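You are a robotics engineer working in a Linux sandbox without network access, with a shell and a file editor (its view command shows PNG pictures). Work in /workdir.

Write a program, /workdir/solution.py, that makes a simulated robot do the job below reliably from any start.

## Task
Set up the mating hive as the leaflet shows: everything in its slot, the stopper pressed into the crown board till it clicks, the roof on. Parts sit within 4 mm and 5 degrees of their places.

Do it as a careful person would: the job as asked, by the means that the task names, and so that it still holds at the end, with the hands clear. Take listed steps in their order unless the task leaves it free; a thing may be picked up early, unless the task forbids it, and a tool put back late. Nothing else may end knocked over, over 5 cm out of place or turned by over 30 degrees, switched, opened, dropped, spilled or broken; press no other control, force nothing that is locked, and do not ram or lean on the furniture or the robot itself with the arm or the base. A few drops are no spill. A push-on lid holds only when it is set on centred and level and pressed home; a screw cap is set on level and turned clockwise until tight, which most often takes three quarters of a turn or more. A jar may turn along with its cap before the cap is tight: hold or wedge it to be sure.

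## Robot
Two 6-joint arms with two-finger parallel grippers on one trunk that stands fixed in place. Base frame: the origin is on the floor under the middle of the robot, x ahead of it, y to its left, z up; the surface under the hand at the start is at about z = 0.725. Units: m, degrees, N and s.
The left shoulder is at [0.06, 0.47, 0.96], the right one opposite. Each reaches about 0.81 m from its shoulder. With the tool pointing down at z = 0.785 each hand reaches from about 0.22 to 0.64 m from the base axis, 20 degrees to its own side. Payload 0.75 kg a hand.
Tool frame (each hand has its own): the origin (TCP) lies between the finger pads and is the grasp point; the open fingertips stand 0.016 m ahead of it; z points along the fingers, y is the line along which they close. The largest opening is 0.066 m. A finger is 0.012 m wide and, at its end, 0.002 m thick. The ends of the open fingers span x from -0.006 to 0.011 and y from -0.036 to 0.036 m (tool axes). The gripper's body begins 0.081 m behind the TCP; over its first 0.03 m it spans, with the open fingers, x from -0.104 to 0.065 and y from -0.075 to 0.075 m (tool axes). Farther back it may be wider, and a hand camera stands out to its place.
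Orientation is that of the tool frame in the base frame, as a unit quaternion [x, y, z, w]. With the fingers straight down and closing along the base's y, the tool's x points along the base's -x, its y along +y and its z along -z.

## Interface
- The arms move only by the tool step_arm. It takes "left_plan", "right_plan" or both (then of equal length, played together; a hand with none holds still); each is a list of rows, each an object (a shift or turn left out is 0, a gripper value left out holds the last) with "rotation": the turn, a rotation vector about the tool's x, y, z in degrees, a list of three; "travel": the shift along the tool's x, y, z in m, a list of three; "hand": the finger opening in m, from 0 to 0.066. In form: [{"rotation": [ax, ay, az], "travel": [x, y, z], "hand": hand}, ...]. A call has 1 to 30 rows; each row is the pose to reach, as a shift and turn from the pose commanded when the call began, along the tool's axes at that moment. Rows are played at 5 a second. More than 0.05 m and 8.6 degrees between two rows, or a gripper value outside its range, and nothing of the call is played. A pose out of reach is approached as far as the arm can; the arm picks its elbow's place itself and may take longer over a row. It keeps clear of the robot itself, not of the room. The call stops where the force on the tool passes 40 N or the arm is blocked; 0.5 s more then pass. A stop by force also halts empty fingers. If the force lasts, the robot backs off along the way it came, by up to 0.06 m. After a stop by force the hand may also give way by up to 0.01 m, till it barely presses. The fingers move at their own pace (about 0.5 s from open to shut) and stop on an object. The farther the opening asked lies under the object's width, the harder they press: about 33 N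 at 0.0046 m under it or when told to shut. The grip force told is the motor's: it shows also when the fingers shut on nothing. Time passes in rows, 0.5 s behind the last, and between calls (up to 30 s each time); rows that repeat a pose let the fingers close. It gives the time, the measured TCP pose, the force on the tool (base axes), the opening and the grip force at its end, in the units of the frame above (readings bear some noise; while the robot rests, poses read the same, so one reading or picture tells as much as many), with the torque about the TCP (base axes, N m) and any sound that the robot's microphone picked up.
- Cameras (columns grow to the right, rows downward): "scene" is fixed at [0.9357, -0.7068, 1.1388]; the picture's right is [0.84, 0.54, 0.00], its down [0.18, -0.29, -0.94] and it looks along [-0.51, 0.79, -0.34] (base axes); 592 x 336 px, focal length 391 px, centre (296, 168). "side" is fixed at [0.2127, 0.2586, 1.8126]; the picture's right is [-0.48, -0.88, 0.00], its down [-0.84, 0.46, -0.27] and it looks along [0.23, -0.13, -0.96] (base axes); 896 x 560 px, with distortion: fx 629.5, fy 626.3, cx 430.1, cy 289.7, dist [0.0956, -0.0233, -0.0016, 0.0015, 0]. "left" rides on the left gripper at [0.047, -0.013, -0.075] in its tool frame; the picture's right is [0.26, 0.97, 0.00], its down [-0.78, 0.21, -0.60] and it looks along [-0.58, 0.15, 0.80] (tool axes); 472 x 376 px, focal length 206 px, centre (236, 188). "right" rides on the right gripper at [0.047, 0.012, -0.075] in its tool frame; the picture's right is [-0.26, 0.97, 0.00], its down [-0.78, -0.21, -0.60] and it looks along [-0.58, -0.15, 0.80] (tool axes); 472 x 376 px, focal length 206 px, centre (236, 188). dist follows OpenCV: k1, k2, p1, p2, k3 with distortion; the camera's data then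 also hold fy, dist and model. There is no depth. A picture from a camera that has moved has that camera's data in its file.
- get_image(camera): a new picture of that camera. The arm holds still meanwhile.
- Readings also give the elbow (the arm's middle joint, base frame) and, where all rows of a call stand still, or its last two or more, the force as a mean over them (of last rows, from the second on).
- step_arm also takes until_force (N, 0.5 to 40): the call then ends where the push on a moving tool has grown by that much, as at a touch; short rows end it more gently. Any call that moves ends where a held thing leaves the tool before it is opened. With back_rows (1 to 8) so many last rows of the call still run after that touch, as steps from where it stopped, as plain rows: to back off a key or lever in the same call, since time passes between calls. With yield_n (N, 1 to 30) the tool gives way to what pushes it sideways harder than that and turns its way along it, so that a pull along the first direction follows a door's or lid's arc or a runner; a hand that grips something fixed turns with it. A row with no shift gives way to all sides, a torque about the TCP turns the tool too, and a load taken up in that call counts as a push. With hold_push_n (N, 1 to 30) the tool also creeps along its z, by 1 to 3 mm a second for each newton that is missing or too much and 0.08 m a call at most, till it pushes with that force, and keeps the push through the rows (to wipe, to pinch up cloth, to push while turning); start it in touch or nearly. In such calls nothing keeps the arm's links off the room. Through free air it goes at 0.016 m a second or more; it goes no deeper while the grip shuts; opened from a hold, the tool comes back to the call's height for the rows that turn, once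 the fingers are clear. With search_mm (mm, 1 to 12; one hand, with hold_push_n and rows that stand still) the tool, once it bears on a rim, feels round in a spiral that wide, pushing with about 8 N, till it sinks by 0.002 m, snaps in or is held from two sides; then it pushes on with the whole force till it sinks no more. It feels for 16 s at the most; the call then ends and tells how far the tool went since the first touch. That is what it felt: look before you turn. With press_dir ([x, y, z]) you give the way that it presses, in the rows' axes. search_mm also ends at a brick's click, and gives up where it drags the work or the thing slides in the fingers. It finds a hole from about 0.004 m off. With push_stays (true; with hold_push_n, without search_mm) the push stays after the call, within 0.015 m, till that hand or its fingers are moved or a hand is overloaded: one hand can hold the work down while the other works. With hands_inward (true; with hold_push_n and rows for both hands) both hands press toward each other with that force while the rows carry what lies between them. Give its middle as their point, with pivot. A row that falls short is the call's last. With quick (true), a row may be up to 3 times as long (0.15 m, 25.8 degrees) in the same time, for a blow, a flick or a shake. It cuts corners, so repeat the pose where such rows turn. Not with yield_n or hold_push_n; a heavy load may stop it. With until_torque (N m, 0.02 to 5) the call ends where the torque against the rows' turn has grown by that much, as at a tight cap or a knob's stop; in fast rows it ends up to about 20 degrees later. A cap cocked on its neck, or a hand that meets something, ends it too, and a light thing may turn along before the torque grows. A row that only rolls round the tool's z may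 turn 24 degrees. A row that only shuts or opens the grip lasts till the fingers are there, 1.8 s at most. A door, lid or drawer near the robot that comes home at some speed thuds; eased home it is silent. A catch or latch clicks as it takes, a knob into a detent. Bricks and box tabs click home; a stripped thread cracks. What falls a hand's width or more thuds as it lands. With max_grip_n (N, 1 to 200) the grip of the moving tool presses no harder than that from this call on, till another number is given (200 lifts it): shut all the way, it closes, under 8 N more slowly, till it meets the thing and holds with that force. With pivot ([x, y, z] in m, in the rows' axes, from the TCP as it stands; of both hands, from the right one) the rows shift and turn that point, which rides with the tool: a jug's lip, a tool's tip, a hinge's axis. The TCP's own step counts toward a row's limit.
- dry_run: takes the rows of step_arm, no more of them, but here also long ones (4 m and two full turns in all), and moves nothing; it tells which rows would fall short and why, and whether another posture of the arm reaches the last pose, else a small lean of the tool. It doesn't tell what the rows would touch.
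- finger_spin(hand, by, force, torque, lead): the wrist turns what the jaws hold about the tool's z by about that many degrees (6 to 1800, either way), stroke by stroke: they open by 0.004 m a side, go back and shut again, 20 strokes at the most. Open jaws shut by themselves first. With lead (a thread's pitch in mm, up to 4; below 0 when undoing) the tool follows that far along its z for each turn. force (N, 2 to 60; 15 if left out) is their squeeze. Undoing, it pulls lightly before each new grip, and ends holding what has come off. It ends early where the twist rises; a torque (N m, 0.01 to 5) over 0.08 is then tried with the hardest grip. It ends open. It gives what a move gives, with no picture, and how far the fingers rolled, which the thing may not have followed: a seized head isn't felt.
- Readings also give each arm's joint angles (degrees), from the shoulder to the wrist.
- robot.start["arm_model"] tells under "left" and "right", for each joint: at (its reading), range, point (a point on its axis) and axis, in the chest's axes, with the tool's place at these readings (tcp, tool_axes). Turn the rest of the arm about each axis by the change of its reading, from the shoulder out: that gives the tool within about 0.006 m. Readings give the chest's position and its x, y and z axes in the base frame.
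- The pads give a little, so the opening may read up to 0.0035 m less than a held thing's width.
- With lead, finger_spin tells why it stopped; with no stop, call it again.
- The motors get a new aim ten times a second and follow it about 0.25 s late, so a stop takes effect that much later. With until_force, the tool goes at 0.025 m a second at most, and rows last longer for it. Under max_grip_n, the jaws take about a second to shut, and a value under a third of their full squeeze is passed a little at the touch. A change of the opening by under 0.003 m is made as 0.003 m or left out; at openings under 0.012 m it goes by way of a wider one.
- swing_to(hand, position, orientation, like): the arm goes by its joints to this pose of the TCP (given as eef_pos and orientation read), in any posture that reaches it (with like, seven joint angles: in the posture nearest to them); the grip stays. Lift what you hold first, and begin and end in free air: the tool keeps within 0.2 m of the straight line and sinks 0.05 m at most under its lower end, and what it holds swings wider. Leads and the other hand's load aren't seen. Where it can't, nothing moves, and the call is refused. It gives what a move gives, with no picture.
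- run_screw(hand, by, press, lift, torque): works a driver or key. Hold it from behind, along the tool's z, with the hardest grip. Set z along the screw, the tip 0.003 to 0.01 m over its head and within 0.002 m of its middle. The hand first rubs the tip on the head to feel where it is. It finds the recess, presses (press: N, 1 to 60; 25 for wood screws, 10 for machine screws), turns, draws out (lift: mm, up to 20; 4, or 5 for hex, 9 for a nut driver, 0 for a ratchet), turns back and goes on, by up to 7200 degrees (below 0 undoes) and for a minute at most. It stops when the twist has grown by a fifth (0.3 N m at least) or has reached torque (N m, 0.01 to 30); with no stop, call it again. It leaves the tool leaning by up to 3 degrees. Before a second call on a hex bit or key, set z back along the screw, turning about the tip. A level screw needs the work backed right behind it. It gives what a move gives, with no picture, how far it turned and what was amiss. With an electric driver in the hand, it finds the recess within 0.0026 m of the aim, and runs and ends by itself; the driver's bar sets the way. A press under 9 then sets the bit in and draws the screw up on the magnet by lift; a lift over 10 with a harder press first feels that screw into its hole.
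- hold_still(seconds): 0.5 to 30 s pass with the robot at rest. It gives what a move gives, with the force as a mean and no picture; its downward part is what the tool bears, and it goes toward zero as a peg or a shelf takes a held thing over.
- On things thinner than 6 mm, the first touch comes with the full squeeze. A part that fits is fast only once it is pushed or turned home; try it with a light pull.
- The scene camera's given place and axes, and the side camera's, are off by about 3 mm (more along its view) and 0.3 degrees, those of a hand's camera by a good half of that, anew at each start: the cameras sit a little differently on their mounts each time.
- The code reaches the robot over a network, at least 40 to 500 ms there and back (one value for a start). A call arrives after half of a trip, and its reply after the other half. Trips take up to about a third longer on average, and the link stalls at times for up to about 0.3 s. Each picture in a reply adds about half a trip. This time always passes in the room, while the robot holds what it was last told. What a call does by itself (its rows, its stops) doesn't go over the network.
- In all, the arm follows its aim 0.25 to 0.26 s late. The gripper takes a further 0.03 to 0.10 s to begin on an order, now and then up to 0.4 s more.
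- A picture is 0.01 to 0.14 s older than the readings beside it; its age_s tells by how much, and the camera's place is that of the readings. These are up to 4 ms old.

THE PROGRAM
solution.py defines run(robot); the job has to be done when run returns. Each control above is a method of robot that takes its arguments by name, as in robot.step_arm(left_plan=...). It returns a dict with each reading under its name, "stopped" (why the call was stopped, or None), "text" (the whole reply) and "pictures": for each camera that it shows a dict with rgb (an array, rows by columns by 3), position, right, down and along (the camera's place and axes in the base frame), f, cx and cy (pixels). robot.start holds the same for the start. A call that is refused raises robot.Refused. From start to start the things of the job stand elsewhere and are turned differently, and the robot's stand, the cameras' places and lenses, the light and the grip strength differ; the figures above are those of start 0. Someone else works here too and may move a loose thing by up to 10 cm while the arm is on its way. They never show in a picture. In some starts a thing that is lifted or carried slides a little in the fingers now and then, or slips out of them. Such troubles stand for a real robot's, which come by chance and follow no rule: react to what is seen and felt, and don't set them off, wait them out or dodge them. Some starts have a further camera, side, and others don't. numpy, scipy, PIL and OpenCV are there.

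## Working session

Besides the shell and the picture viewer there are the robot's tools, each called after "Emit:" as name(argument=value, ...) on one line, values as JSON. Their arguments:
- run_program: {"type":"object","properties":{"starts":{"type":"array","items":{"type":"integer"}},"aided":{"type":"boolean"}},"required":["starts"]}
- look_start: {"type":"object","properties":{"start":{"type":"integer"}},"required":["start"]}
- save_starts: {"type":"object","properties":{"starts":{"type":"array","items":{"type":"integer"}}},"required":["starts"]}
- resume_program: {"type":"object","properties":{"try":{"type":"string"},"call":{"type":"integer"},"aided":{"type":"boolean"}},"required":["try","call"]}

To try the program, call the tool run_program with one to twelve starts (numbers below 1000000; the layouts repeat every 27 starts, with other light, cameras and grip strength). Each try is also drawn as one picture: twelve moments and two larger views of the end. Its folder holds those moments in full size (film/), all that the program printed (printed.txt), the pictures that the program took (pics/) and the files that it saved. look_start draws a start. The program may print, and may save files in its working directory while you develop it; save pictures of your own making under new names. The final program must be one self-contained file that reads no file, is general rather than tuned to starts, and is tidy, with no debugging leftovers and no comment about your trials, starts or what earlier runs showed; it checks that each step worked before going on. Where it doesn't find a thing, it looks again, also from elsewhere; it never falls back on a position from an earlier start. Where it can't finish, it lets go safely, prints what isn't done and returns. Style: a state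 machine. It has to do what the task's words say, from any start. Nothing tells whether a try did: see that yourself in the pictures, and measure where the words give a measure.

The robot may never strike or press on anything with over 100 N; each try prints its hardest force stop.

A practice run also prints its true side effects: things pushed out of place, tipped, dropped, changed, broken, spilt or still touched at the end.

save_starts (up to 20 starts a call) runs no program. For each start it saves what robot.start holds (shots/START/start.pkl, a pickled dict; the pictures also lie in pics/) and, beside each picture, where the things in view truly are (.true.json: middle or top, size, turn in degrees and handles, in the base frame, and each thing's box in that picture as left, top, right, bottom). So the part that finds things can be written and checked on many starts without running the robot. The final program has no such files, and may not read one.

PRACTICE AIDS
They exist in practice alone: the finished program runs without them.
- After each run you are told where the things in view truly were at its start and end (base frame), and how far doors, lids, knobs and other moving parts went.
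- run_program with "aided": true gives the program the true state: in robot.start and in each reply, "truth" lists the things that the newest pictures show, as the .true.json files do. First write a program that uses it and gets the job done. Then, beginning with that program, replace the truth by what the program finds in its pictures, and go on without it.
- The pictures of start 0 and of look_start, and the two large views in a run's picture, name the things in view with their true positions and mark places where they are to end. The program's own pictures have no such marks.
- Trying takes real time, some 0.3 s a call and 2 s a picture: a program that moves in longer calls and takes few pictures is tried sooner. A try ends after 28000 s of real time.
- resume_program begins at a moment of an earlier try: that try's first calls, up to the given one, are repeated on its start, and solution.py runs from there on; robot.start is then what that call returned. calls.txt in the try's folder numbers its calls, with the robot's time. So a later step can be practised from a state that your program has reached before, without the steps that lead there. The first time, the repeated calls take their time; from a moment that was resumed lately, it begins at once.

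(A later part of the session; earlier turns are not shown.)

```bash
cd /workdir/dev; cat src/h_job.py
```

```text
# ------------------------------------------------------------------ the job

# Tool poses for looking the table over with the left hand: x, y, z, turn and tilt.
SURVEY = [(0.44, 0.2, 1.06, -20, 0), (0.32, 0.17, 1.06, -65, 0), (0.29, 0.27, 1.07, 15, 0),
          (0.36, 0.42, 1.06, -80, 0), (0.54, 0.42, 1.05, -100, 12)]
SECOND_SURVEY = [(0.36, 0.08, 1.0, -120, 0), (0.58, 0.2, 1.04, -45, -15), (0.5, 0.48, 1.0, 20, 0), (0.3, 0.5, 1.0, 60, 0)]
PATIENCE = 50


class Job:
    """The state machine. Each state is a method that returns the next state."""

    def __init__(self, robot):
        self.robot, self.belief, self.rng = robot, Belief(), np.random.default_rng(0)
        self.arms = [Arm(side, robot, self.belief, self.call) for side in ("left", "right")]
        self.hive, self.parts = make_hive(), make_parts()
        self.slide, excluder, feeder, *frames, self.crown, self.stopper, self.roof = self.parts
        self.rack = Thing("frame holder", RACK, HALF_TURN)
        for part, x in zip((*frames, excluder), (*RACK_SLOTS, RACK_END_SLOT)):
            part.parent, part.T = self.rack, shift(x, 0, 12)
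        self.large = [self.hive, self.roof, Thing("leaflet", LEAFLET, rests=(rx(-28),)), self.rack, self.crown, feeder]
        self.holder = Thing("slide holder", HOLDER, (EYE, rz(90)))
        self.things = [*self.large, self.holder, self.slide, self.stopper, excluder, *frames]
        for thing in self.things:
            self.belief.reset(thing, thing.doubt())
        self.planner = Planner(self.arms, self.hive, self.things, self.rng)
        self.part = self.arm = self.plan = self.drag = self.passing = self.goal = self.eyes = self.fit = None
        self.stations, self.jams, self.refusals = 0, 0, Counter()

    def run(self):
        state, steps = self.survey, Counter()
        while state:
            steps[self.part] += 1
            patient = steps[self.part] < PATIENCE
            try:
                state = state() if patient else self.finish()
            except (Trouble, self.robot.Refused, ValueError) as trouble:
                print("Trouble:", trouble)
                state = self.recover if patient else None

    def call(self, name, **arguments):
        reply = getattr(self.robot, name)(**arguments)
        if name != "get_image":
            for arm in self.arms:
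                arm.sense(reply)
        for sound in re.findall("snap|click|pop", str(reply.get("heard"))) if self.part is self.stopper else ():
            self.stopper.placed = sound != "pop"
        return reply

    # -------------------------------------------------------------- seeing

    def known(self):
        return [t for t in self.things if t.known]

    def family(self, thing):
        return [t for t in self.things if t.rides_on(thing)]

    def forget(self, things):
        for thing in things:
            for member in self.family(thing):
                member.known = False

    def photo(self, arm):
        return arm.picture(self.planner.other(arm))

    def match(self, pictures, things):
        """Refines the belief by the pictures. Returns those things that don't show where they should.
        It allows for the things having slid and, where both hands look, for the arms being misjudged."""
        before, results = self.belief.save(), []
        for size, degrees, penalty in ((0, 0, 0), (3, 0.3, 2.5), (1, 1.5, 5))[:1 + len(pictures)]:
            for thing in things:
                self.belief.loosen(thing, thing.doubt(size))
            for arm in self.arms:
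                self.belief.loosen(arm, np.eye(6) * math.radians(degrees))
            fit = Fit(self.belief, pictures, things, self.known(), tries=2)
            results.append((fit.merit - penalty, fit, self.belief.save()))
            self.belief.restore(before)
        _, self.fit, after = max(results, key=lambda result: result[0])
        lost = [t for t in things if self.fit.due[t] > 12 and self.fit.share[t] < t.least_share()]
        rest = [t for t in things if not any(t.rides_on(other) for other in lost)]
        if not lost:
            self.belief.restore(after)
            self.fit.keep()
            return []
        lost = [t for t in lost if self.fit.due[t] > 60 or any(p.shows(p.project(t.centre()), 15) for p in pictures)]
        return lost + (self.match(pictures, rest) if rest else [])

    def observe(self, arms, things):
        """Looks at the things with the arms' cameras; they have to be about where they are thought to be."""
        lost = self.match([self.photo(arm) for arm in arms], things)
        self.forget(lost)
        if lost:
            raise Trouble("not where it was: " + ", ".join(t.name for t in lost))

    def glance(self, arm):
        """Takes a picture, and checks by it whatever stands on the table."""
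        picture, things = self.photo(arm), [t for t in self.known() if t.parent in (None, self.rack)]
        if things:
            self.forget(self.match([picture], things))
        return picture

    def spot(self, thing, pictures, guessing=False):
        """Searches the pictures for a thing, together with what rides on it. Guessing, it keeps a likely place if it finds none."""
        family = self.family(thing)
        others = [t for t in self.known() if t not in family]
        hull = outermost(np.vstack([apply(inv(thing.world) @ t.world, t.shape.hull) for t in family]))
        if thing.tumbles and len(pictures) > 1:
            hunt = Rummage(pictures, thing.shape, others, self.planner.ground, self.rng)
            guesses = hunt.best(thing.rests, count=3) + hunt.best(thing.rests, True, 2) + (hunt.fallen(thing.world) if thing.seen else [])
        else:
            hunt = Hunt(pictures, hull, set().union(*(t.shape.materials for t in family)), others, self.rng)
            guesses = hunt.best(thing.rests[:1])
        guesses += [thing.world] * thing.seen
        if len(pictures) == 1:
            guesses = [T for T in guesses if np.linalg.norm((T - pictures[0].camera.world)[:2, 3]) < 0.33]
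        before, results = self.belief.save(), []
        for guess, T in product(guesses, thing.turns if thing.tumbles or thing not in self.parts else [EYE]):
            thing.parent, thing.T = None, guess @ T
            self.belief.reset(thing, thing.doubt(6 if len(pictures) == 1 else 4))
            fit = Fit(self.belief, best_views(pictures, apply(guess, hull)), family, others + family, tries=1, reach=12)
            due = sum(fit.due.values())
            least_due, least_share = 60 if len(pictures) == 1 else 25, max(0.55 - 0.05 * len(pictures), 0.33)
            share, fill = sum(fit.share[t] * fit.due[t] for t in family) / (due + 1), hunt.fill(thing.T)
            if due > least_due and share > least_share and fill > (0.7 if len(pictures) == 1 else 0.55):
                results.append((fit.merit, fit, self.belief.save()))
            self.belief.restore(before)
        if results:
            _, self.fit, after = max(results, key=lambda result: result[0])
            self.belief.restore(after)
            self.fit.keep()
            thing.T = at_rest(thing, others) if thing.tumbles else thing.T
            for member in family:
                member.known = member.seen = True
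                if member.parent is self.rack and self.fit.due[member] > 60 and self.fit.share[member] < SEEN:
                    member.parent, member.T, member.known = None, member.world, False
        elif guesses and guessing and not thing.known:
            likeliest = guesses[hunt.score(np.array(guesses)).argmax()]
            if hunt.fill(likeliest) > 0.45:
                thing.parent, thing.T, thing.seen = None, likeliest, True
        return bool(results)

    def look_round(self, views):
        """Looks from each view with each empty hand, and finds what is not known yet."""
        pictures = []
        for arm in self.arms:
            if arm.load:
                continue
            arm.open()
            for x, y, z, turned, tilt in views:
                if self.go(arm, pose((x, y * arm.mirror, z)) @ rz(turned * arm.mirror) @ ry(tilt) @ DOWN, must=False):
                    pictures.append(self.glance(arm))
                    for thing in self.large:
                        if not thing.known:
                            self.spot(thing, pictures[-1:])
            self.park(arm)
        for thing in sorted(self.things, key=lambda t: t.tumbles):
            if is_sought(thing) or thing is self.hive and not self.stations:
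                self.spot(thing, pictures, guessing=thing is not self.holder)

    def look_for(self, thing):
        """Looks from several sides at the place where a thing was last."""
        focus, pictures = thing.centre(), []
        below = cast(self.known(), focus + Z, unit(CORNERS * (0.035, 0.035, 0.4) - Z))[0].min()
        focus[2] = np.clip(focus[2] + 1.02 - below, TABLE + 0.04, max(focus[2], TABLE + 0.04))
        for _ in range(5):
            arm, tool = self.planner.fresh_view(focus, pictures)
            if arm is None:
                break
            arm.open()
            self.make_way(arm, [tool])
            if self.go(arm, tool, must=False):
                pictures.append(self.glance(arm))
                for lost in (*sorted(self.things, key=lambda t: t.tumbles), self.holder) if len(pictures) > 1 else ():
                    if is_sought(lost) and (self.is_near(lost, thing) or not lost.seen):
                        self.spot(lost, pictures)
                if thing.known:
                    return
                thing.tumbles |= len(pictures) > 1 and thing in self.parts and self.planner.ground is not FIELD
        thing.known = thing.placed = thing.placed or thing not in (self.hive, *self.parts)

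    def look_closer(self):
        for thing in self.things:
            if is_sought(thing) and thing.seen:
                self.look_for(thing)

    # -------------------------------------------------------------- moving

    def go(self, arm, T, must=True):
        """Takes the tool to a pose through free air."""
        other, goal = self.planner.other(arm), joints_for(arm.shoulder, T)
        chain = self.planner.route(arm, goal) if leeway(arm.shoulder, T) > -2 else None
        if chain is None and leeway(arm.shoulder, T) > -2 and np.abs(other.q - other.home).max() > 8 and not other.load:
            self.park(other)
            chain = self.planner.route(arm, goal)
        if chain is None and must:
            raise Trouble(f"no free way for the {arm.name} arm")
        if chain is not None:
            self.planner.blocked.append(T[:3, 3])
            arm.travel(chain)
            self.planner.blocked.pop()
        return chain is not None

    def slip_to(self, arm, T):
        """Takes the tool to a nearby pose along a straight line, if that is free."""
        poses = arm.T @ step_poses(np.linspace(0, 1, 10)[:, None] * step_between(arm.T, T))
        gaps = arm.hand().gaps(poses, self.planner.room(arm) + self.planner.other(arm).boxes(), 0.008)
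        free = arm.miss(T) < 0.12 and angle_between(arm.T, T) < 20 and gaps.min() >= max(gaps[-1] - MM, 2 * MM)
        if free:
            arm.glide(T, pace=0.016)
        return free

    def park(self, arm):
        chain = self.planner.route(arm, arm.home) if np.abs(arm.q - arm.home).max() > 8 else None
        if chain:
            arm.travel(chain)

    def make_way(self, arm, tools):
        """Parks the other arm if it stands near any of the poses that this tool will take."""
        other = self.planner.other(arm)
        busy = [arm.boxes(q) for q in joints_for(arm.shoulder, np.array(tools))]
        if other.boxes().gaps(EYE, sum(busy[1:], busy[0]), 0.07)[0] < 0.06:
            self.park(other)

    def rise(self, arm):
        """Lifts the tool till it is well clear of everything: straight up, or as nearly so as the arm reaches."""
        inward, ways = unit((arm.shoulder - arm.T[:3, 3]) * (1, 1, 0)), []
        for slope in (0, 0.15, 0.3, 0.6):
            poses = np.array([pose((Z + slope * inward) * h * MM) @ arm.T for h in range(0, 150, 10)])
            ways.append(poses[np.cumprod(leeway(arm.shoulder, poses) > min(2, leeway(arm.shoulder, arm.T) - 1)) > 0])
        poses = max(ways, key=lambda way: min(len(way), 9))
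        gaps = arm.hand().gaps(poses, self.planner.room(arm), 0.033)
        k = (gaps == 0.033).argmax() if gaps.max() == 0.033 else (gaps + np.arange(len(gaps)) * 0.002).argmax()
        if k > 2:
            arm.glide(poses[2], pace=0.006)
        if k:
            arm.glide(poses[k])

    def lower(self, arm, T, points, within=1.2 * MM):
        """Moves the tool to a pose by short steps. False if something holds it up."""
        start, step = arm.T, step_between(arm.T, T)
        count = int(np.linalg.norm(step[:3]) / 0.022) + 1
        for k in range(count):
            goal, bias = start @ step_pose(step * (k + 1) / count), arm.bias.copy()
            for _ in range(3):
                arm.glide(goal, pace=0.008)
                short = (arm.T - goal)[:3, 3] @ unit((start - T)[:3, 3])
                if arm.miss(goal, points) < (within if k == count - 1 else max(within, 2 * MM)) and short < 2 * MM:
                    break
            if short > 2.4 * MM:
                arm.bias = bias
                return False
        return True

    # -------------------------------------------------------------- taking and letting go

    def close_in(self, arm, thing, grip):
        """Brings the fingers, by sight, to their place at a thing."""
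        def tool(back=0):
            return thing.world @ grip.T @ shift(z=-back)

        giver = thing.parent if isinstance(thing.parent, Arm) else None
        eyes, near = [arm, giver] if giver else [arm], [t for t in (thing, thing.parent) if t in self.things]
        if not giver:
            self.make_way(arm, [tool(), tool(120), shift(z=RISE) @ tool()])
        arm.open()
        for back in (120, 85):
            if gripper(WIDE).gaps(tool(back), self.planner.room(), 0.03)[0] > 0.02 and self.go(arm, tool(back), must=False):
                self.observe(eyes, near if giver else [t for t in self.known() if t in near or self.is_near(t, thing)])
                break
        arm.grip(grip.opening)
        if not self.slip_to(arm, tool(BACK_OFF)) and not self.go(arm, tool(BACK_OFF), must=False):
            self.go(arm, tool(2 * BACK_OFF))
        for _ in range(3):
            self.observe(eyes, near)
            off = arm.miss(tool(BACK_OFF))
            arm.settle(tool(BACK_OFF), 1.5 * MM)
            if off < 4 * MM:
                break
        if not self.lower(arm, tool(), FINGERTIPS):
            arm.glide(tool(BACK_OFF))
            self.belief.loosen(arm, np.eye(6) * math.radians(0.4))
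            raise Trouble(f"the fingers met something on their way to the {thing.name}")

    def take(self, arm, thing, grip):
        """Grips a thing; the other hand lets it go if it held it."""
        giver = thing.parent if isinstance(thing.parent, Arm) else None
< truncated lines 289-291 >
...h, grip.width - 0.012) < arm.width < grip.width + 0.006:
            arm.grip(grip.opening)
            arm.glide(arm.T @ shift(z=-BACK_OFF))
            self.forget([thing])
            raise Trouble(f"the {thing.name} is not between the fingers")
        if giver:
            giver.load = None
            giver.grip(WIDE)
            giver.glide(giver.T @ shift(z=-2 * BACK_OFF))
        thing.parent, thing.T, thing.tumbles = arm, inv(grip.T), thing is not self.hive
        arm.hold(thing, grip)
        self.belief.reset(thing, thing.at_pads(spread(1.5, 0.4, 1.5, 0.8, 2.5, 0.6) if grip.final else spread(2, 1, 2, 5, 5, 5)))

    @staticmethod
    def is_near(one, two):
        return np.linalg.norm(one.centre() - two.centre()) < 0.22

    def let_go(self, arm, parent):
        """Opens a little, backs out and rises. The thing then rides on the parent, or on the table."""
        thing = arm.load
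        arm.mass = 0
        arm.glide(arm.T, learn=0)
        thing.parent, thing.T = parent, inv(parent.world if parent else EYE) @ thing.world
        if parent is None:
            thing.T = laid_down(thing)
        arm.load = None
        arm.grip(min(arm.width + (RELEASE if parent else 3 * RELEASE), WIDE))
        self.belief.reset(thing, thing.doubt(1.5))
        arm.glide(arm.T @ shift(z=-BACK_OFF), pace=0.008)
        self.rise(arm)

    def put_down(self, arm):
        """Stands the held part on a free spot of the table or, failing that, lays it there as it hangs."""
        part = arm.load
        spot = self.planner.aside(arm, part, part.rests[0])
        if spot is None:
            spot = self.planner.aside(arm, part, pose(R=part.world[:3, :3]))
        if spot is None:
            raise Trouble(f"no place to lay the {part.name}")
        tool = spot @ inv(part.T)
        self.go(arm, shift(z=40) @ tool)
        arm.settle(shift(z=8) @ tool, 2 * MM)
        arm.glide(shift(z=-2) @ tool, pace=0.004, learn=0)
        self.let_go(arm, None)

    # -------------------------------------------------------------- the states

    def survey(self):
        for views in (SURVEY, SECOND_SURVEY):
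            if not all(t.known for t in (self.things if self.planner.ground is FIELD else (self.hive, *self.parts))):
                vague = [] if self.slide.known else [self.slide]
                self.look_round(views)
                self.forget(vague)
                self.look_closer()
        missing = [t.name for t in (self.hive, *self.parts) if not t.known]
        if missing:
            raise Trouble("not found: " + ", ".join(missing))
        self.planner.searching = False
        if self.planner.ground is FIELD:
            corners = np.vstack([apply(t.world, t.shape.hull)[:, :2] for t in self.known()])
            self.planner.ground = np.array([corners.min(0), corners.max(0)])
        return self.choose

    def choose(self):
        """Plans for the next part, and has the hive moved first where that helps. Once full of frames, it can't be."""
        left = [p for p in self.parts if not p.placed]
        if not left:
            return self.finish
        self.part = left[0]
        self.plan = self.planner.plan(self.part)
        later = [self.planner.plan(p) for p in (self.crown, self.stopper, self.roof) if self.part.shape is FRAME]
        awkward = any(plan.cost > 11 for plan in (self.plan, *later)) or is_cramped(self.hive.world)[0]
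        if not self.stations or awkward and self.stations < 12:
            self.stations += 1
            self.drag = self.planner.station(left)
            if self.drag:
                return self.station
        if isinstance(self.part.parent, Arm):
            return self.decide
        if np.isinf(self.plan.cost):
            self.forget([self.part])
            self.refusals[self.part] += 1
            if self.part is self.slide and self.refusals[self.part] == 4:
                print("The entrance slide has to wait till there is room")
                self.parts.insert(self.parts.index(self.crown) - 1, self.parts.pop(0))
            raise Trouble(f"no way to take the {self.part.name}")
        return self.push if self.plan.push else self.pick

    def station(self):
        """Slides the hive by a wall to where the arms reach its slots."""
        (_, arm, grip, way), hive = self.drag, self.hive
        print("Sliding the hive within reach")
        self.make_way(arm, way[::4] @ grip.T)
        self.take(arm, hive, grip)
        for stretch in np.array_split(way, math.ceil(len(way) / 12)):
            arm.follow(joints_for(arm.shoulder, stretch @ grip.T))
            self.belief.loosen(hive, hive.doubt(2))
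            self.observe([arm], [hive])
        self.let_go(arm, None)
        self.inspect(arm, [hive])
        return self.choose

    def inspect(self, arm, things):
        """Looks at things from a good viewpoint."""
        arm.open()
        view = self.planner.viewpoint(arm, [(t.shape, t.world) for t in things], things[0].centre(),
                                      self.planner.room() + self.planner.other(arm).boxes())
        if view is not None:
            self.go(arm, view, must=False)
        self.observe([arm], things)

    def push(self):
        """Pushes the part along the table with the shut fingers; then it has to be found again."""
        arm, part, push = self.plan.arm, self.part, self.plan.push
        print("Pushing the", part.name, "to where it is easier to take")
        self.planner.shunned[push.heading] += 1
        self.planner.shunned[part] = max(self.planner.shunned[part], 0) + 1
        self.close_in(arm, part, Grip(inv(part.world) @ push.ready, 0, 0, 0, False))
        first, last = (T @ inv(push.ready) @ arm.T for T in (push.first, push.last))
        part.T, part.known, part.tumbles = last @ inv(first) @ part.T, False, True
        for T in (first, last):
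            arm.glide(T, pace=0.005, learn=0, push=push.weight)
        arm.glide(shift(z=15) @ arm.T @ shift(z=-BACK_OFF), learn=0)
        return self.recover

    def pick(self):
        print("Taking the", self.part.name)
        self.planner.tried.append(self.part.world @ self.plan.grip.T)
        self.planner.shunned[self.part] -= 2
        self.jams = 0
        self.take(self.plan.arm, self.part, self.plan.grip)
        self.rise(self.plan.arm)
        return self.decide

    def decide(self):
        """Chooses, by how the part lies in the fingers, between seating it, passing it on and laying it down."""
        part = self.part
        arm = self.arm = part.parent
        self.belief.loosen(part, part.doubt())
        self.observe([arm], [part])
        self.goal = self.planner.goal_for(arm, part, arm.width)
        if self.jams > 1 and part.stands:
            return self.set_aside
        if self.goal is not None:
            return self.seat
        arm.load_grip = Grip(inv(part.T), arm.width, min(arm.width + 0.012, WIDE), np.inf, True)
        part.grips.append(arm.load_grip)
        place = self.planner.place_costs(part, self.hive.world[None], self.planner.room(part, self.hive))[0].min(1)
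        mine, theirs = place if arm is self.arms[0] else place[::-1]
        there_and_back = np.where([g.final or part.stands for g in part.grips], np.inf, mine.min())
        for costs in (theirs, there_and_back):
            self.passing = self.planner.handover(arm, part, arm.load_grip, costs)
            if np.isfinite(self.passing[0]):
                return self.hand_over
        if not part.stands:
            raise Trouble(f"the place of the {part.name} is out of reach")
        return self.set_aside

    def hand_over(self):
        print("Passing it to the other hand")
        giver, (_, grip, meeting) = self.arm, self.passing
        self.make_way(giver, [meeting @ inv(self.part.T)])
        self.go(giver, meeting @ inv(self.part.T))
        self.take(self.planner.other(giver), self.part, grip)
        return self.decide

    def set_aside(self):
        print("Laying it where it is easier to take")
        self.put_down(self.arm)
        self.planner.laid[self.part] += 1
        if self.jams > 1:
            self.forget([self.part])
            return self.recover
        self.inspect(self.arm, [self.part])
        return self.choose

    def watch(self, tools):
        """Sets the free hand where its camera sees the part go in. Returns the arms that look."""
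        arm, part, other = self.arm, self.part, self.planner.other(self.arm)
        room = self.planner.room(part)
        for T in tools:
            room += arm.boxes(joints_for(arm.shoulder, T))
        gate = self.hive.world @ part.stops[1] @ self.goal
        room += part.shape.solid.moved(gate) + part.shape.solid.moved(self.hive.world @ part.stops[0] @ self.goal)
        other.open()
        for more in (TRUNK, arm.boxes(), arm.boxes()):
            view = self.planner.viewpoint(other, [(part.shape, gate), (HIVE, self.hive.world)], apply(gate, part.shape.middle), room + more)
            if view is not None and (other.miss(view) < MM or self.go(other, view, must=False)):
                return [arm, other]
        self.park(other)
        return [arm]

    def site(self, part):
        """The hive's pose, shifted for the stopper by as much as the crown board is off its middle."""
        return self.hive.world @ pose(self.crown.T[:3, 3] * (1, 1, 0) * (part is self.stopper))

    def seat(self):
        """Lines the part up by sight at each stop, and lowers it to its goal."""
        arm, part, hive = self.arm, self.part, self.hive
        points = apply(part.T, part.shape.hull)

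        def tool(stop):
            return self.site(part) @ stop @ self.goal @ inv(part.T)

        if (arm.T - hive.world)[1, 3] * arm.mirror < -0.05:
            self.go(arm, tool(part.stops[0]), must=False)
        self.eyes = self.watch([tool(stop) for stop in (part.stops[0], part.stops[1], EYE)])
        self.go(arm, tool(part.stops[0]))
        k, hitches, looks = 0, 0, 0
        while True:
            self.belief.loosen(hive, hive.doubt(0.2))
            if part is self.stopper and k:
                self.observe(self.eyes, [hive, self.crown])
            else:
                self.belief.loosen(part, part.doubt(0.15 * len(self.eyes)))
                self.observe(self.eyes, [part, hive] + [self.crown] * (part is self.stopper))
            at, goal = inv(self.site(part)) @ part.world, part.stops[k] @ self.goal
            looks += 1
            if k > 1 and part.off(at, goal)[:, 2].max() > (part.proud if k == len(part.stops) - 1 else 2.4) * MM:
                hitches += 1
                if hitches > 5:
                    self.jams += 1
                    raise Trouble(f"the {part.name} does not go in")
                k, looks = 0 if part is self.stopper else k - 1, 0
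                self.belief.loosen(part, part.doubt(0.5))
                arm.glide(tool(part.stops[k]), learn=0)
                arm.settle(tool(part.stops[k]), 0.7 * MM, points)
                continue
            if k == len(part.stops) - 1:
                return self.leave
            off = np.abs(apply(at, part.shape.hull) - apply(goal, part.shape.hull))[:, :2].max()
            arm.settle(tool(part.stops[k]), (2.5 if k == 0 else 0.8) * MM, points)
            if off < (6 if k == 0 else 1.8) * MM or looks > 3:
                k, looks = k + 1, 0
                self.lower(arm, tool(part.stops[k]), points)

    def leave(self):
        """Lets the part go and sees that it stays in its place. The stopper is pushed home first."""
        arm, part = self.arm, self.part
        if part is self.stopper:
            self.push_home(arm.T)
            arm.grip(0.04)
        self.let_go(arm, self.hive)
        arm.open()
        self.observe(self.eyes, [part, self.hive] + [self.crown] * (part is self.stopper))
        off = part.off(inv(self.site(part)) @ part.world, part.stops[-1] @ self.goal)
        astray = np.abs(off.mean(0)[:2]) > (4 * MM, 4 * MM if part is self.slide else 9 * MM)
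        if not part.placed and (astray.any() or off[:, 2].max() > 4.5 * MM):
            raise Trouble(f"the {part.name} is not in its place")
        if part is self.stopper and not part.placed:
            return self.press
        part.placed = True
        if part is not self.crown:
            part.T = self.goal
        return self.choose

    def push_home(self, T):
        """Bears down on the stopper, harder and harder, till it clicks. Some push stays, so as not to draw it out again."""
        for push in (8, 14, 19, 23, 26):
            if not self.stopper.placed:
                self.arm.bear_down(T, push)
        self.arm.bear_down(self.arm.T, 9)

    def press(self):
        """Pushes on the stopper's top with both fingertips."""
        arm = self.arm
        home = pose(apply(self.site(self.stopper) @ self.goal, Z * STOPPER.high[2]), arm.T[:3, :3]) @ inv(TIP)
        arm.grip(0.013)
        arm.settle(shift(z=12) @ home, 1.5 * MM)
        arm.glide(shift(z=4) @ home, pace=0.004, learn=0)
        self.push_home(home)
        arm.glide(shift(z=BACK_OFF) @ home, learn=0)
        if not self.stopper.placed:
            raise Trouble("the stopper did not click")
        return self.choose

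    def recover(self):
        """Gets the hands clear and finds again what is not where it was."""
        for arm in self.arms:
            if arm.has_lost_load():
                thing, arm.load, arm.mass = arm.load, None, 0
                thing.parent, thing.T, thing.known = None, thing.world, False
            elif arm.load and not arm.load.known:
                self.belief.loosen(arm.load, arm.load.doubt(4))
                for member in self.family(arm.load):
                    member.known = True
        if self.hive.parent:
            self.let_go(self.hive.parent, None)
        for arm in self.arms:
            self.rise(arm)
        self.planner.searching = not all(t.known for t in self.things if t.seen)
        self.look_closer()
        return self.survey

    def finish(self):
        """Tells what is left, lays down what is held and gets the hands clear."""
        left = [part.name for part in self.parts if not part.placed]
        print("Not done: " + ", ".join(left) if left else "The hive is set up")
        for arm in self.arms:
            if arm.load is self.hive:
                self.let_go(arm, None)
            elif arm.load and not arm.has_lost_load():
                self.put_down(arm)
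            self.rise(arm)
            self.park(arm)


def best_views(pictures, corners):
    """The three pictures that show most of the corners, from nearest."""
    return sorted(pictures, key=lambda p: -p.shows(p.project(corners)).mean() / np.linalg.norm(p.camera.world[:3, 3] - corners.mean(0)))[:3]


def is_sought(thing):
    """Whether a thing has to be searched for by itself, and not with what it rides on."""
    return not thing.known and (thing.parent is None or isinstance(thing.parent, Thing) and thing.parent.known)


def run(robot):
    Job(robot).run()
```

```bash
cd /workdir/dev; cat src/g_plan.py
```

```text
# ------------------------------------------------------------------ planning

Plan = namedtuple("Plan", "cost arm grip push", defaults=(None, None))
Push = namedtuple("Push", "heading weight ready first last")
RISE = 100
ANYTHING = Boxes.of([(0, 1000, -700, 700, 700, 870)])
BOUNDS = Boxes.of([(800, 1000, -1000, 1000, 700, 1050), *both((740, 1000, 360, 1000, 700, 1060), 1),
                   *both((-300, 1000, 670, 1000, 0, 2000), 1)])


def strain(arm, poses, limit=4):
    """A cost for coming near the arm's limits at any of the poses along the third axis from the end."""
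    least = leeway(arm.shoulder, poses).min(-1)
    return np.where(least < limit, np.inf, (np.maximum(20 - least, 0) / 10) ** 2)


def squeeze(gaps):
    """A cost for narrow gaps."""
    return np.where(gaps < 0.8 * MM, np.inf, (np.maximum(0.007 - gaps, 0) / 0.004) ** 2)


def between(a, b, degrees=4.0):
    """Joint angles from just after a to b."""
    n = int(np.abs(b - a).max() / degrees) + 1
    return a + (b - a) * np.linspace(0, 1, n + 1)[1:, None]


def sliding(A, B):
    """Poses on the table from just after A to B."""
    angle, way = step_between(A, B)[5], (B - A)[:3, 3]
    n = int(max(abs(angle) / 0.05, np.linalg.norm(way) / 0.008)) + 1
    shares = np.arange(1, n + 1)[:, None] / n
    return list(step_poses(np.c_[A[:3, 3] + shares * way, (math.atan2(A[1, 0], A[0, 0]) + shares * angle) * Z]))


class Planner:
    def __init__(self, arms, hive, things, rng):
        self.arms, self.hive, self.things, self.rng = arms, hive, things, rng
        self.searching, self.ground = True, FIELD
        self.shunned, self.laid, self.tried, self.blocked = Counter(), Counter(), [], []

    def other(self, arm):
        return self.arms[arm is self.arms[0]]

    def room(self, *without, table=True):
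        """The boxes of the furniture and of all known things but those that ride on the given ones."""
        room = TRUNK + BOUNDS + TABLE_TOP if table else TRUNK + BOUNDS
        if self.searching:
            room += ANYTHING
        for thing in self.things:
            if thing.known and not any(thing.rides_on(w) for w in without):
                room += thing.boxes()
        return room

    def route(self, arm, goal):
        """Joint angles that lead to the goal clear of everything, or None."""
        room, hand = self.room(arm) + self.other(arm).boxes(), arm.hand()

        def measure(path):
            frames = links(arm.shoulder, path)
            return np.minimum(hand.gaps(frames[:, 6], room), FOREARM_BOX.gaps(frames[:, 2], room)), frames[:, 6]

        end_gaps, ends = measure(np.array([arm.q, goal]))
        if end_gaps[1] < 0.002:
            return None

        def free(a, b):
            gaps, poses = measure(between(a, b, 1.5))
            away = np.linalg.norm(poses[:, None, :3, 3] - ends[:, :3, 3], axis=2)
            return np.all(gaps >= np.minimum((end_gaps - 0.003 + 8 * margin * away).min(1), margin))

        vias = np.array([pose(unit((arm.shoulder - T[:3, 3]) * (1, 1, 0)) * inward + Z * up) @ T
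                         for T in ends for up in (0.05, 0.11, 0.18) for inward in (0, 0.07)])
        nodes = np.vstack([arm.q, goal, arm.home, joints_for(arm.shoulder, vias)[leeway(arm.shoulder, vias) > 0]])
        for margin in (0.03, 0.03, 0.02, 0.012):
            chain = shortest_chain(nodes, free)
            if chain:
                return [nodes[k] for k in chain]
            more = nodes[self.rng.integers(len(nodes), size=60)] + self.rng.normal(size=(60, 6)) * (15, 12, 15, 20, 15, 30)
            more = np.clip(more, JOINT_LOW, JOINT_HIGH)
            nodes = np.vstack([nodes, more[measure(more)[0] > 0.035][:15]])
        return None

    def lookouts(self, arm, focus, room, distances, tilts, more=()):
        """Tool poses in free air from which the camera looks at a point."""
        ways = np.array([rz(a) @ ry(tilt) @ DOWN for a in range(0, 360, 15) for tilt in tilts])
        offsets = np.array([shift(z=-d) @ rz(roll) @ rx(-20) for d in distances for roll in range(0, 360, 45)])
        tools = (pose(focus) @ ways[:, None] @ offsets @ inv(arm.camera.T)).reshape(-1, 4, 4)
        for place in self.blocked:
            tools = tools[np.linalg.norm(tools[:, :3, 3] - place, axis=1) > 0.12]
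        tools = np.array([*more, *self.rng.permutation(tools[leeway(arm.shoulder, tools) > 8])[:500]]).reshape(-1, 4, 4)
        forearms = links(arm.shoulder, joints_for(arm.shoulder, tools))[:, 2]
        return tools[np.minimum(gripper(WIDE).gaps(tools, room), FOREARM_BOX.gaps(forearms, room)) > 0.035][:200]

    def fresh_view(self, focus, pictures):
        """An empty hand and its pose for looking at a point from near, and from elsewhere than in the pictures."""
        options = []
        for arm in (arm for arm in self.arms if not arm.load):
            room = self.room() + self.other(arm).boxes() if self.other(arm).load else self.room()
            for tool in self.lookouts(arm, focus, room, (250, 300, 360, 440), (10, 20, 30, 40)):
                eye = (tool @ arm.camera.T)[:3, 3]
                apart = min([0.16] + [np.linalg.norm(eye - p.camera.world[:3, 3]) for p in pictures])
                hidden = room.hide(eye[None], focus + CORNERS[1::2] * (0.04, 0.04, 0.01)).mean()
                effort = np.abs(joints_for(arm.shoulder, tool) - arm.q).max() / 4000
                options.append((np.linalg.norm(eye - focus) / 2 - apart + hidden / 4 + effort, arm, tool))
        return min(options, key=lambda option: option[0])[1:] if options else (None, None)

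    def viewpoint(self, arm, targets, focus, room):
        """The tool pose from which the camera best measures the targets, given as (shape, pose)."""
        tools = self.lookouts(arm, focus, room, (160, 210, 270, 350), (12, 27, 42, 57), [arm.T])
        if not len(tools):
            return None
        q = joints_for(arm.shoulder, tools)
        cost = 0.15 * (np.abs(q - arm.q).max(1) > 1) + 0.002 * np.abs(q - arm.q).max(1)
        for shape, T in targets:
            near = np.argsort(np.linalg.norm(apply(T, shape.points) - focus, axis=1) * self.rng.uniform(0.3, 1, len(shape.points)))
            some = self.rng.permutation(near[:max(70, len(near) // 2)])[:70]
            points, along = apply(T, shape.points[some]), shape.ways[some] @ T[:3, :3].T
            cost += [self.vagueness(arm, tool, points, along, focus, room) for tool in tools]
        return tools[np.argmin(cost)]

    @staticmethod
    def vagueness(arm, tool, points, along, focus, room):
        """The logarithm of the error left after seeing these edge points from a tool pose."""
        camera = tool @ arm.camera.T
        local, eye = apply(inv(camera), points), camera[:3, 3]
        seen = (np.abs(local[:, :2]) < local[:, 2:] * (1.05, 0.82)).all(1)
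        seen &= ~room.hide(eye[None], points) & ~OPEN_FINGERS.hide(arm.camera.T[None, :3, 3], apply(inv(tool), points))
        ray = points[seen] - eye
        normal = np.cross(unit(ray), along[seen]) / np.linalg.norm(ray, axis=1, keepdims=True)
        J = np.c_[normal, np.cross(points[seen] - focus, normal) / 0.06]
        return 0.5 * math.log(np.trace(np.linalg.inv(J.T @ J + 0.5 * np.eye(6))))

    def pick_costs(self, thing, grips, rise=RISE):
        """For each arm and grip, the cost of taking the thing from where it is."""
        if isinstance(thing.parent, Arm):
            return np.where([[arm.load is thing and g is arm.load_grip for g in grips] for arm in self.arms], 0, np.inf)
        poses = thing.world @ np.array([g.T for g in grips])
        way = np.stack([poses, poses @ shift(z=-BACK_OFF), shift(z=rise) @ poses], 1)
        cost = np.array([strain(arm, way) for arm in self.arms]) + [g.cost for g in grips]
        for tool in self.tried:
            apart = inv(tool) @ poses
            cost += 1.5 * (apart[:, 1, 1] * apart[:, 2, 2]) ** 30 * (np.linalg.norm(apart[:, :3, 3], axis=1) < 0.025)
        within = np.flatnonzero(np.isfinite(cost).any(0))
        room = sum((t.boxes() for t in self.things if t.parent is thing), self.room(thing))
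        if len(within):
            cost[:, within] += squeeze(grip_gaps([grips[k] for k in within], thing.world, room))
        return cost

    def place_costs(self, part, hives, room=None):
        """For each hive pose, arm, goal and grip, the cost of seating the part."""
        final = np.flatnonzero([g.final for g in part.grips])
        grips = [part.grips[k] for k in final]
        poses = np.array(part.goals)[:, None] @ np.array([g.T for g in grips])
        way = hives[:, None, None, None] @ np.stack([poses, poses @ shift(z=-BACK_OFF), part.stops[0] @ poses], 2)
        room = HIVE.solid if room is None else HIVE.solid + room.moved(inv(hives[0]))
        cost = np.array([squeeze(grip_gaps(grips, goal, room, True) + 0.002) for goal in part.goals])
        out = np.full((len(hives), 2, len(part.goals), len(part.grips)), np.inf, np.float32)
        out[..., final] = np.stack([strain(arm, way) + cost for arm in self.arms], 1)
        return out

    def plan(self, part):
        """The cheapest way to get a part seated: directly, by the other hand, after laying it down anew, or after a push."""
        pick = self.pick_costs(part, part.grips)
        place = self.place_costs(part, self.hive.world[None], self.room(part, self.hive))[0].min(1)
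        cost = np.minimum(pick + place, pick + ASIDE_COST + 3 * self.laid[part] + place.min() if part.stands else np.inf)
        for k in np.argsort(pick + [4 * g.final for g in part.grips], axis=None)[:16]:
            a, g = np.unravel_index(k, pick.shape)
            if pick[a, g] + HANDOVER_COST + place[1 - a].min() < cost.min():
                passing = self.handover(self.arms[a], part, part.grips[g], place[1 - a], 4 * MM)
                cost[a, g] = min(cost[a, g], pick[a, g] + HANDOVER_COST + passing[0])
        a, g = np.unravel_index(cost.argmin(), cost.shape)
        plans = [Plan(cost[a, g], self.arms[a], part.grips[g])]
        least = PUSH_COST + place.min() + self.shunned[part]
        if is_pushable(part) and cost[a, g] > least + 2:
            pushing = self.pushes(part)[0]
            plans.append(pushing._replace(cost=least + pushing.cost))
        return min(plans, key=lambda plan: plan.cost)

    def distance(self, thing):
        return min(np.linalg.norm((thing.centre() - arm.shoulder)[:2]) for arm in self.arms)

    def pushes(self, part):
        """Plans, the best first, for pushing a light part with the fingertips to where it is easier to take."""
        room, around, others = self.room(), self.room(part), self.room(part, table=False)
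        start, hand, plans = part.T, gripper(0), [Plan(np.inf, None)]
        grips = [g for g, gap in zip(part.grips, grip_gaps(part.grips, laid_down(part), TABLE_TOP)) if gap > MM]
        farthest = max(self.distance(part) - 0.01, 0.66)
        for heading, length in product(range(0, 360, 15), (0.03, 0.06, 0.09)) if grips else ():
            way = rz(heading)[:3, 0]
            shifts = np.array([pose(way * d) for d in np.linspace(0, length, 5)])
            gaps = part.shape.solid.gaps(shifts @ start, others, 0.05)
            if gaps[1:].min() < min(gaps[0], 0.012) or not self.on_table(part.shape, shifts[-1:] @ start, 0.02)[0]:
                continue
            part.T = shifts[-1] @ laid_down(part)
            next_push = 8 + 40 * max(self.distance(part) - 0.5, 0) if self.distance(part) < farthest else np.inf
            cost = min(self.pick_costs(part, grips[::len(grips) // 100 + 1]).min(), next_push)
            cost += 30 * (0.05 - gaps[-1]) + 10 * length + self.shunned[heading]
            part.T, best = start, Plan(plans[0].cost + 4, None)
            for (tip, lead, weight, extra), arm in product(touches(part, way), self.arms):
                tools = pose(tip) @ LEANS[:, None]
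                poses = np.concatenate([pose(lead) @ tools @ shift(z=-BACK_OFF), pose(lead) @ tools, shifts @ tools], 1)
                costs = cost + extra + strain(arm, poses) / 2 + 1 + LEANS[:, 2, 2]
                k = np.argsort(costs)[:min(60, (costs < best.cost).sum())]
                if len(k):
                    ahead, behind = hand.gaps(poses[k, :2], room, 0.008), hand.gaps(poses[k, 2:], around, 0.008)
                    clear = np.hstack([ahead.reshape(len(k), -1), behind.reshape(len(k), -1)]).min(1)
                    costs = costs[k] + squeeze(clear + 0.002 * (clear > 0.002))
                    if costs.min() < best.cost:
                        best = Plan(costs.min(), arm, push=Push(heading, weight, *poses[k[costs.argmin()], (1, 2, -1)]))
            if best.push:
                plans = sorted(plans + [best], key=lambda plan: plan.cost)
        return plans

    def handover(self, giver, part, held, place, gap=2 * MM):
        """The cost, the other hand's grip and the part's pose for passing a held part on."""
        cost = place + [g.cost for g in part.grips]
        for g in np.argsort(cost)[:min(40, np.isfinite(cost).sum())]:
            if both_fit(held, part.grips[g], gap):
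                meeting = self.meeting(giver, held.T, part.grips[g].T)
                if meeting is not None:
                    return cost[g], part.grips[g], meeting
        return np.inf, None, None

    def goal_for(self, arm, part, width):
        """The goal at which the arm can seat the part as it holds it now, or None."""
        grip, room = Grip(inv(part.T), width, WIDE, 0, True), self.room(part, self.hive).moved(inv(self.hive.world)) + HIVE.solid
        tools = np.array(part.goals) @ grip.T
        way = self.hive.world @ np.stack([tools, tools @ shift(z=-BACK_OFF), part.stops[0] @ tools], 1)
        cost = strain(arm, way, -1) + [squeeze(grip_gaps([grip], goal, room, True)[0] + 0.005) for goal in part.goals]
        return part.goals[cost.argmin()] if np.isfinite(cost.min()) else None

    def aside(self, arm, part, rest):
        """A free spot to lay the held part on, a given way up, from which it is cheap to take it again, or None."""
        held, room, hand = part.T, self.room(part), gripper(min(arm.width + 2 * RELEASE, WIDE))
        foot, tips = apply(rest, part.shape.hull)[:, 2].min(), hand.moved(rest @ inv(held)).corners()[..., 2].min()
        rest = pose(-Z * np.clip(tips, foot - 0.012, foot)) @ rest
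        spots = step_poses(self.rng.uniform((0.3, -0.52, TABLE, 0, 0, -math.pi), (0.58, 0.52, TABLE, 0, 0, math.pi), (2500, 6))) @ rest
        spots = spots[self.on_table(part.shape, spots, 0.01)]
        tools = spots @ inv(held)
        cost = strain(arm, np.stack([tools, tools @ shift(z=-BACK_OFF), shift(z=60) @ tools], 1))
        spots, tools, cost = (x[np.isfinite(cost)] for x in (spots, tools, cost))
        cost += squeeze(hand.gaps(tools, room, 0.008) + 0.002)
        gaps = part.shape.solid.gaps(spots, self.room(part, table=False), 0.09)
        cost += np.where(gaps < 0.02, np.inf, (0.09 - gaps) * 30)
        options = []
        for k in np.argsort(cost)[:min(60, np.isfinite(cost).sum()):4]:
            part.parent, part.T = None, spots[k]
            options.append((cost[k] + self.plan(part).cost, k))
        part.parent, part.T = arm, held
        return spots[min(options)[1]] if options else None

    def meeting(self, giver, held, taken):
        """A pose of a part in the air at which both arms reach their grips on it, or None."""
        taker, room = self.other(giver), self.room(giver)
        poses = step_poses(np.pad(np.random.default_rng(0).uniform((0.3, -0.06, 0.93), (0.46, 0.06, 1.08), (3000, 3)), ((0, 0), (0, 3))))
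        poses[:, :3, :3] = Rotation.random(3000, random_state=0).as_matrix()
        back = np.array([EYE, shift(z=-2 * BACK_OFF)])
        least = np.min([leeway(arm.shoulder, poses[:, None] @ T @ back) for arm, T in ((giver, held), (taker, taken))], (0, 2))
        for k in np.argsort(-least)[:min(20, (least > 10).sum())]:
            one, two = (arm.boxes(joints_for(arm.shoulder, poses[k] @ T)) for arm, T in ((giver, held), (taker, taken)))
            elbows = Boxes(one.poses[-2:], one.halves[-2:]), Boxes(two.poses[-2:], two.halves[-2:])
            if min(one.gaps(EYE, room + elbows[1]), two.gaps(EYE, room + elbows[0])) > 0.035:
                return poses[k]
        return None

    def on_table(self, shape, poses, overhang):
        """Whether the shape, at each pose, keeps to the part of the table that the things were found on."""
        corners = apply(poses, shape.hull)[..., :2]
        return np.all((corners > self.ground[0] - overhang) & (corners < self.ground[1] + overhang), (1, 2))

    def drag(self, goal, vias):
        """The cheapest way to slide the hive to a pose: cost, arm, grip and the hive's poses."""
        hive, room = self.hive, self.room(self.hive)
        start, poses, others = hive.world, np.array([g.T for g in hive.grips]), self.room(self.hive, table=False)
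        ends = self.pick_costs(hive, hive.grips, 0) + squeeze(grip_gaps(hive.grips, goal, room))
        ends += [strain(arm, goal @ poses[:, None] @ shift(z=-2 * BACK_OFF)[None]) + (np.inf if arm.load else 0) for arm in self.arms]
        options = []
        for via in (start, *vias) if np.isfinite(ends.min()) else ():
            way = np.array([*sliding(start, via), *sliding(via, goal)])
            if len(options) < 12 and is_free(way, others):
                cost = ends + [strain(arm, way @ poses[:, None]) for arm in self.arms] + len(way) / 25
                options += [(cost[a, g], a, g, way) for a, g in zip(*np.nonzero(np.isfinite(cost)))]
        for cost, a, g, way in sorted(options, key=lambda option: option[0]):
            arm, grip = self.arms[a], hive.grips[g]
            steady = np.abs(np.diff(joints_for(arm.shoulder, way @ grip.T), axis=0)).max() < 45
            if steady and gripper(grip.width).gaps(way @ grip.T, room).min() > 0.008:
                return cost, arm, grip, way
        return np.inf, None, None, None

    def effort(self, parts, bound=np.inf):
        """The cost of seating the parts in turn, with the hive where it is thought to be."""
        total = 0
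        for part in parts:
            total += min(self.plan(part).cost, 5 * HOPELESS if part is parts[0] else HOPELESS)
            part.known = False
            if total > bound:
                break
        for part in parts:
            part.known = True
        return total

    def station(self, parts):
        """A better place for the hive to take the parts, as drag gives it, or None."""
        hive, start, room = self.hive, self.hive.T, self.room(self.hive, table=False)
        least, choice = self.effort(parts) - MOVING_COST + HOPELESS * is_cramped(start)[0], None
        spots = step_poses(self.rng.uniform((0.28, -0.25, TABLE, 0, 0, -math.pi), (0.55, 0.25, TABLE, 0, 0, math.pi), (12000, 6)))
        spots = spots[self.on_table(HIVE, spots, 0.03) & ~is_cramped(spots, 0.017)]
        spots = spots[HIVE_BLOCK.gaps(spots, room, 0.02) > 0.014][:900]
        vias = [T for T in sorted(spots, key=lambda T: len(sliding(start, T)))[:200:4] if is_free(sliding(start, T), room)]
        guess = np.linalg.norm(spots[:, :3, 3] - start[:3, 3], axis=1) * 4
        hive.known = False
        for part in parts:
            cap = 5 * HOPELESS if part is parts[0] else HOPELESS
            if part.shape is not STOPPER:
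                guess += np.minimum(self.rough_costs(part, spots, part is parts[0]), cap)
            part.known = False
        for thing in (hive, *parts):
            thing.known = True
        tried = []
        for k in np.argsort(guess):
            if guess[k] > least or len(tried) >= (14 if least < 5 * HOPELESS else 40):
                break
            if any(np.abs(apply(spots[k], HIVE.hull) - apply(T, HIVE.hull)).max() < 0.025 for T in tried):
                continue
            drag = self.drag(spots[k], vias)
            if drag[0] < least:
                tried.append(spots[k])
                hive.T = spots[k]
                cost = drag[0] + self.effort(parts, least - drag[0])
                hive.T = start
                if cost < least:
                    least, choice = cost, drag
        return choice

    def rough_costs(self, part, spots, thorough):
        """A quick guess at the cost of a part for each of many poses of the hive."""
        pick = self.pick_costs(part, part.grips)
        final = np.flatnonzero([g.final for g in part.grips])
        place = self.place_costs(part, spots).min(2)
        taken = np.tile(pick.min(1), (len(spots), 1))
        for a, costs in enumerate(pick if thorough else ()):
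            taken[:, a] = np.inf
            for g in np.argsort(costs)[:40:4]:
                hand = gripper(part.grips[g].opening).moved(part.world @ part.grips[g].T)
                taken[:, a] = np.minimum(taken[:, a], costs[g] + squeeze(HIVE_BLOCK.gaps(spots, hand, 0.01)))
        direct = (pick[:, final] + place[:, :, final]).min((1, 2))
        passed = (taken + place.min(2)[:, ::-1]).min(1) + HANDOVER_COST
        detour = taken.min(1) + ASIDE_COST if part.stands else np.inf
        for cost, _, _, push in self.pushes(part)[:-1][:20] if thorough and is_pushable(part) and pick.min() > 2 else ():
            swept = part.boxes().moved(push.last @ inv(push.first))
            for T in (push.ready @ shift(z=-BACK_OFF), push.ready, push.last):
                swept += gripper(0).moved(T)
            detour = np.minimum(detour, PUSH_COST + cost + squeeze(HIVE_BLOCK.gaps(spots, swept, 0.01)))
        return np.min([direct, passed, detour + place.min((1, 2))], 0)


HANDOVER_COST, PUSH_COST, ASIDE_COST, MOVING_COST, HOPELESS = 6, 16, 13, 3, 14
LEANS = np.array([rz(a) @ ry(tilt) @ DOWN @ rz(roll) @ inv(TIP) for tilt in (0, 15, 30, 40, 46, 51)
                  for a in range(0, 360, 15 if tilt else 360) for roll in range(0, 360, 30)])
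LEANS = LEANS[gripper(0).gaps(pose(Z * (TABLE + 0.006)) @ LEANS, TABLE_TOP) > 0.002]
HIVE_BLOCK = Boxes.of([(-119, 119, -66, 66, 0, 118), (PORCH - 36, PORCH + 36, -88, -66, 0, 44)])
OPEN_FINGERS = Boxes(gripper(WIDE).poses[:-len(PALM.poses)], gripper(WIDE).halves[:-len(PALM.poses)])


def is_free(way, room):
    """Whether the hive keeps clear along a way, or at least comes no nearer to things than it is."""
    gaps = HIVE_BLOCK.gaps(np.array(way), room, 0.01)
    return gaps.min() > min(0.008, max(gaps[0] - 0.001, 0.002))


def is_cramped(hives, margin=0.01):
    """Whether the roof would come too near the robot, for each pose of the hive."""
    return ROOF.solid.gaps(hives, TRUNK, 0.02) < margin


def is_pushable(part):
    """Whether a part lies low on the table, so that a push won't tip it over."""
    return part.parent is None and apply(part.T, part.shape.hull)[:, 2].max() < TABLE + 0.065 and part.shape not in (CROWN, ROOF)


def touches(part, way):
    """Where the fingertips can move a part a given way, from behind or by bearing on its top:
    the point, the shift from there to where they come down, the force to bear with and a cost."""
    hull, centre = apply(part.T, part.shape.hull), part.centre()
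    rear = centre - way * ((centre - hull) @ way).max()
    for height in (0.006, 0.016):
        if hull[:, 2].max() > TABLE + height - 0.003:
            yield np.r_[rear[:2], TABLE + height], -0.014 * way, 0, 100 * (height - 0.006)
    depth, _, normal = cast([part], centre + Z / 10, -Z[None])
    if normal[0] @ unit(Z - 0.5 * way) > 0.82 and depth[0] < 1 and np.abs(laid_down(part) - part.T).max() < 0.12:
        yield centre + Z * (0.1 - depth[0]), 0.009 * Z, 5, 1.5


def laid_down(thing):
    """The nearest pose in which a thing rests on the table."""
    rest = max(thing.rests, key=lambda R: R[2, :3] @ thing.world[2, :3])
    flat = thing.world[:3, :3] @ rest[:3, :3].T
    T = rz(math.degrees(math.atan2(flat[1, 0] - flat[0, 1], flat[0, 0] + flat[1, 1]))) @ rest
    T[:3, 3] = thing.centre() - apply(T, thing.shape.middle)
    T[2, 3] += TABLE - apply(T, thing.shape.hull)[:, 2].min()
    return T


def at_rest(thing, others):
    """The thing's pose; laid down if it is nearly so, and has nothing else to rest on."""
    flat = laid_down(thing)
    gaps = thing.shape.solid.gaps(np.array([thing.T, flat]), sum((other.boxes() for other in others), TRUNK))
    return flat if angle_between(flat, thing.T) < 15 and gaps.min() > 0.004 else thing.T


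def both_fit(one, two, gap):
    """Whether one hand can come into its grip, and the other leave its own, with a gap between them."""
    return all(grip_gaps([a], EYE, gripper(b.width).moved(b.T))[0] > gap for a, b in ((one, two), (two, one)))


def shortest_chain(nodes, free):
    """The shortest way from the first node to the second along free edges, which are tried lazily."""
    length = np.linalg.norm((nodes[:, None] - nodes) * (1, 1, 1, 0.4, 0.5, 0.2), axis=2) + 5
    tried = set()
    while True:
        cost, before = dijkstra(length, indices=0, return_predecessors=True)
        if np.isinf(cost[1]):
            return None
        chain = [1]
        while chain[0]:
            chain.insert(0, before[chain[0]])
        for a, b in zip(chain, chain[1:]):
            if (a, b) not in tried and not free(nodes[a], nodes[b]):
                length[a, b] = length[b, a] = np.inf
                break
            tried.add((a, b))
        else:
            return chain
```

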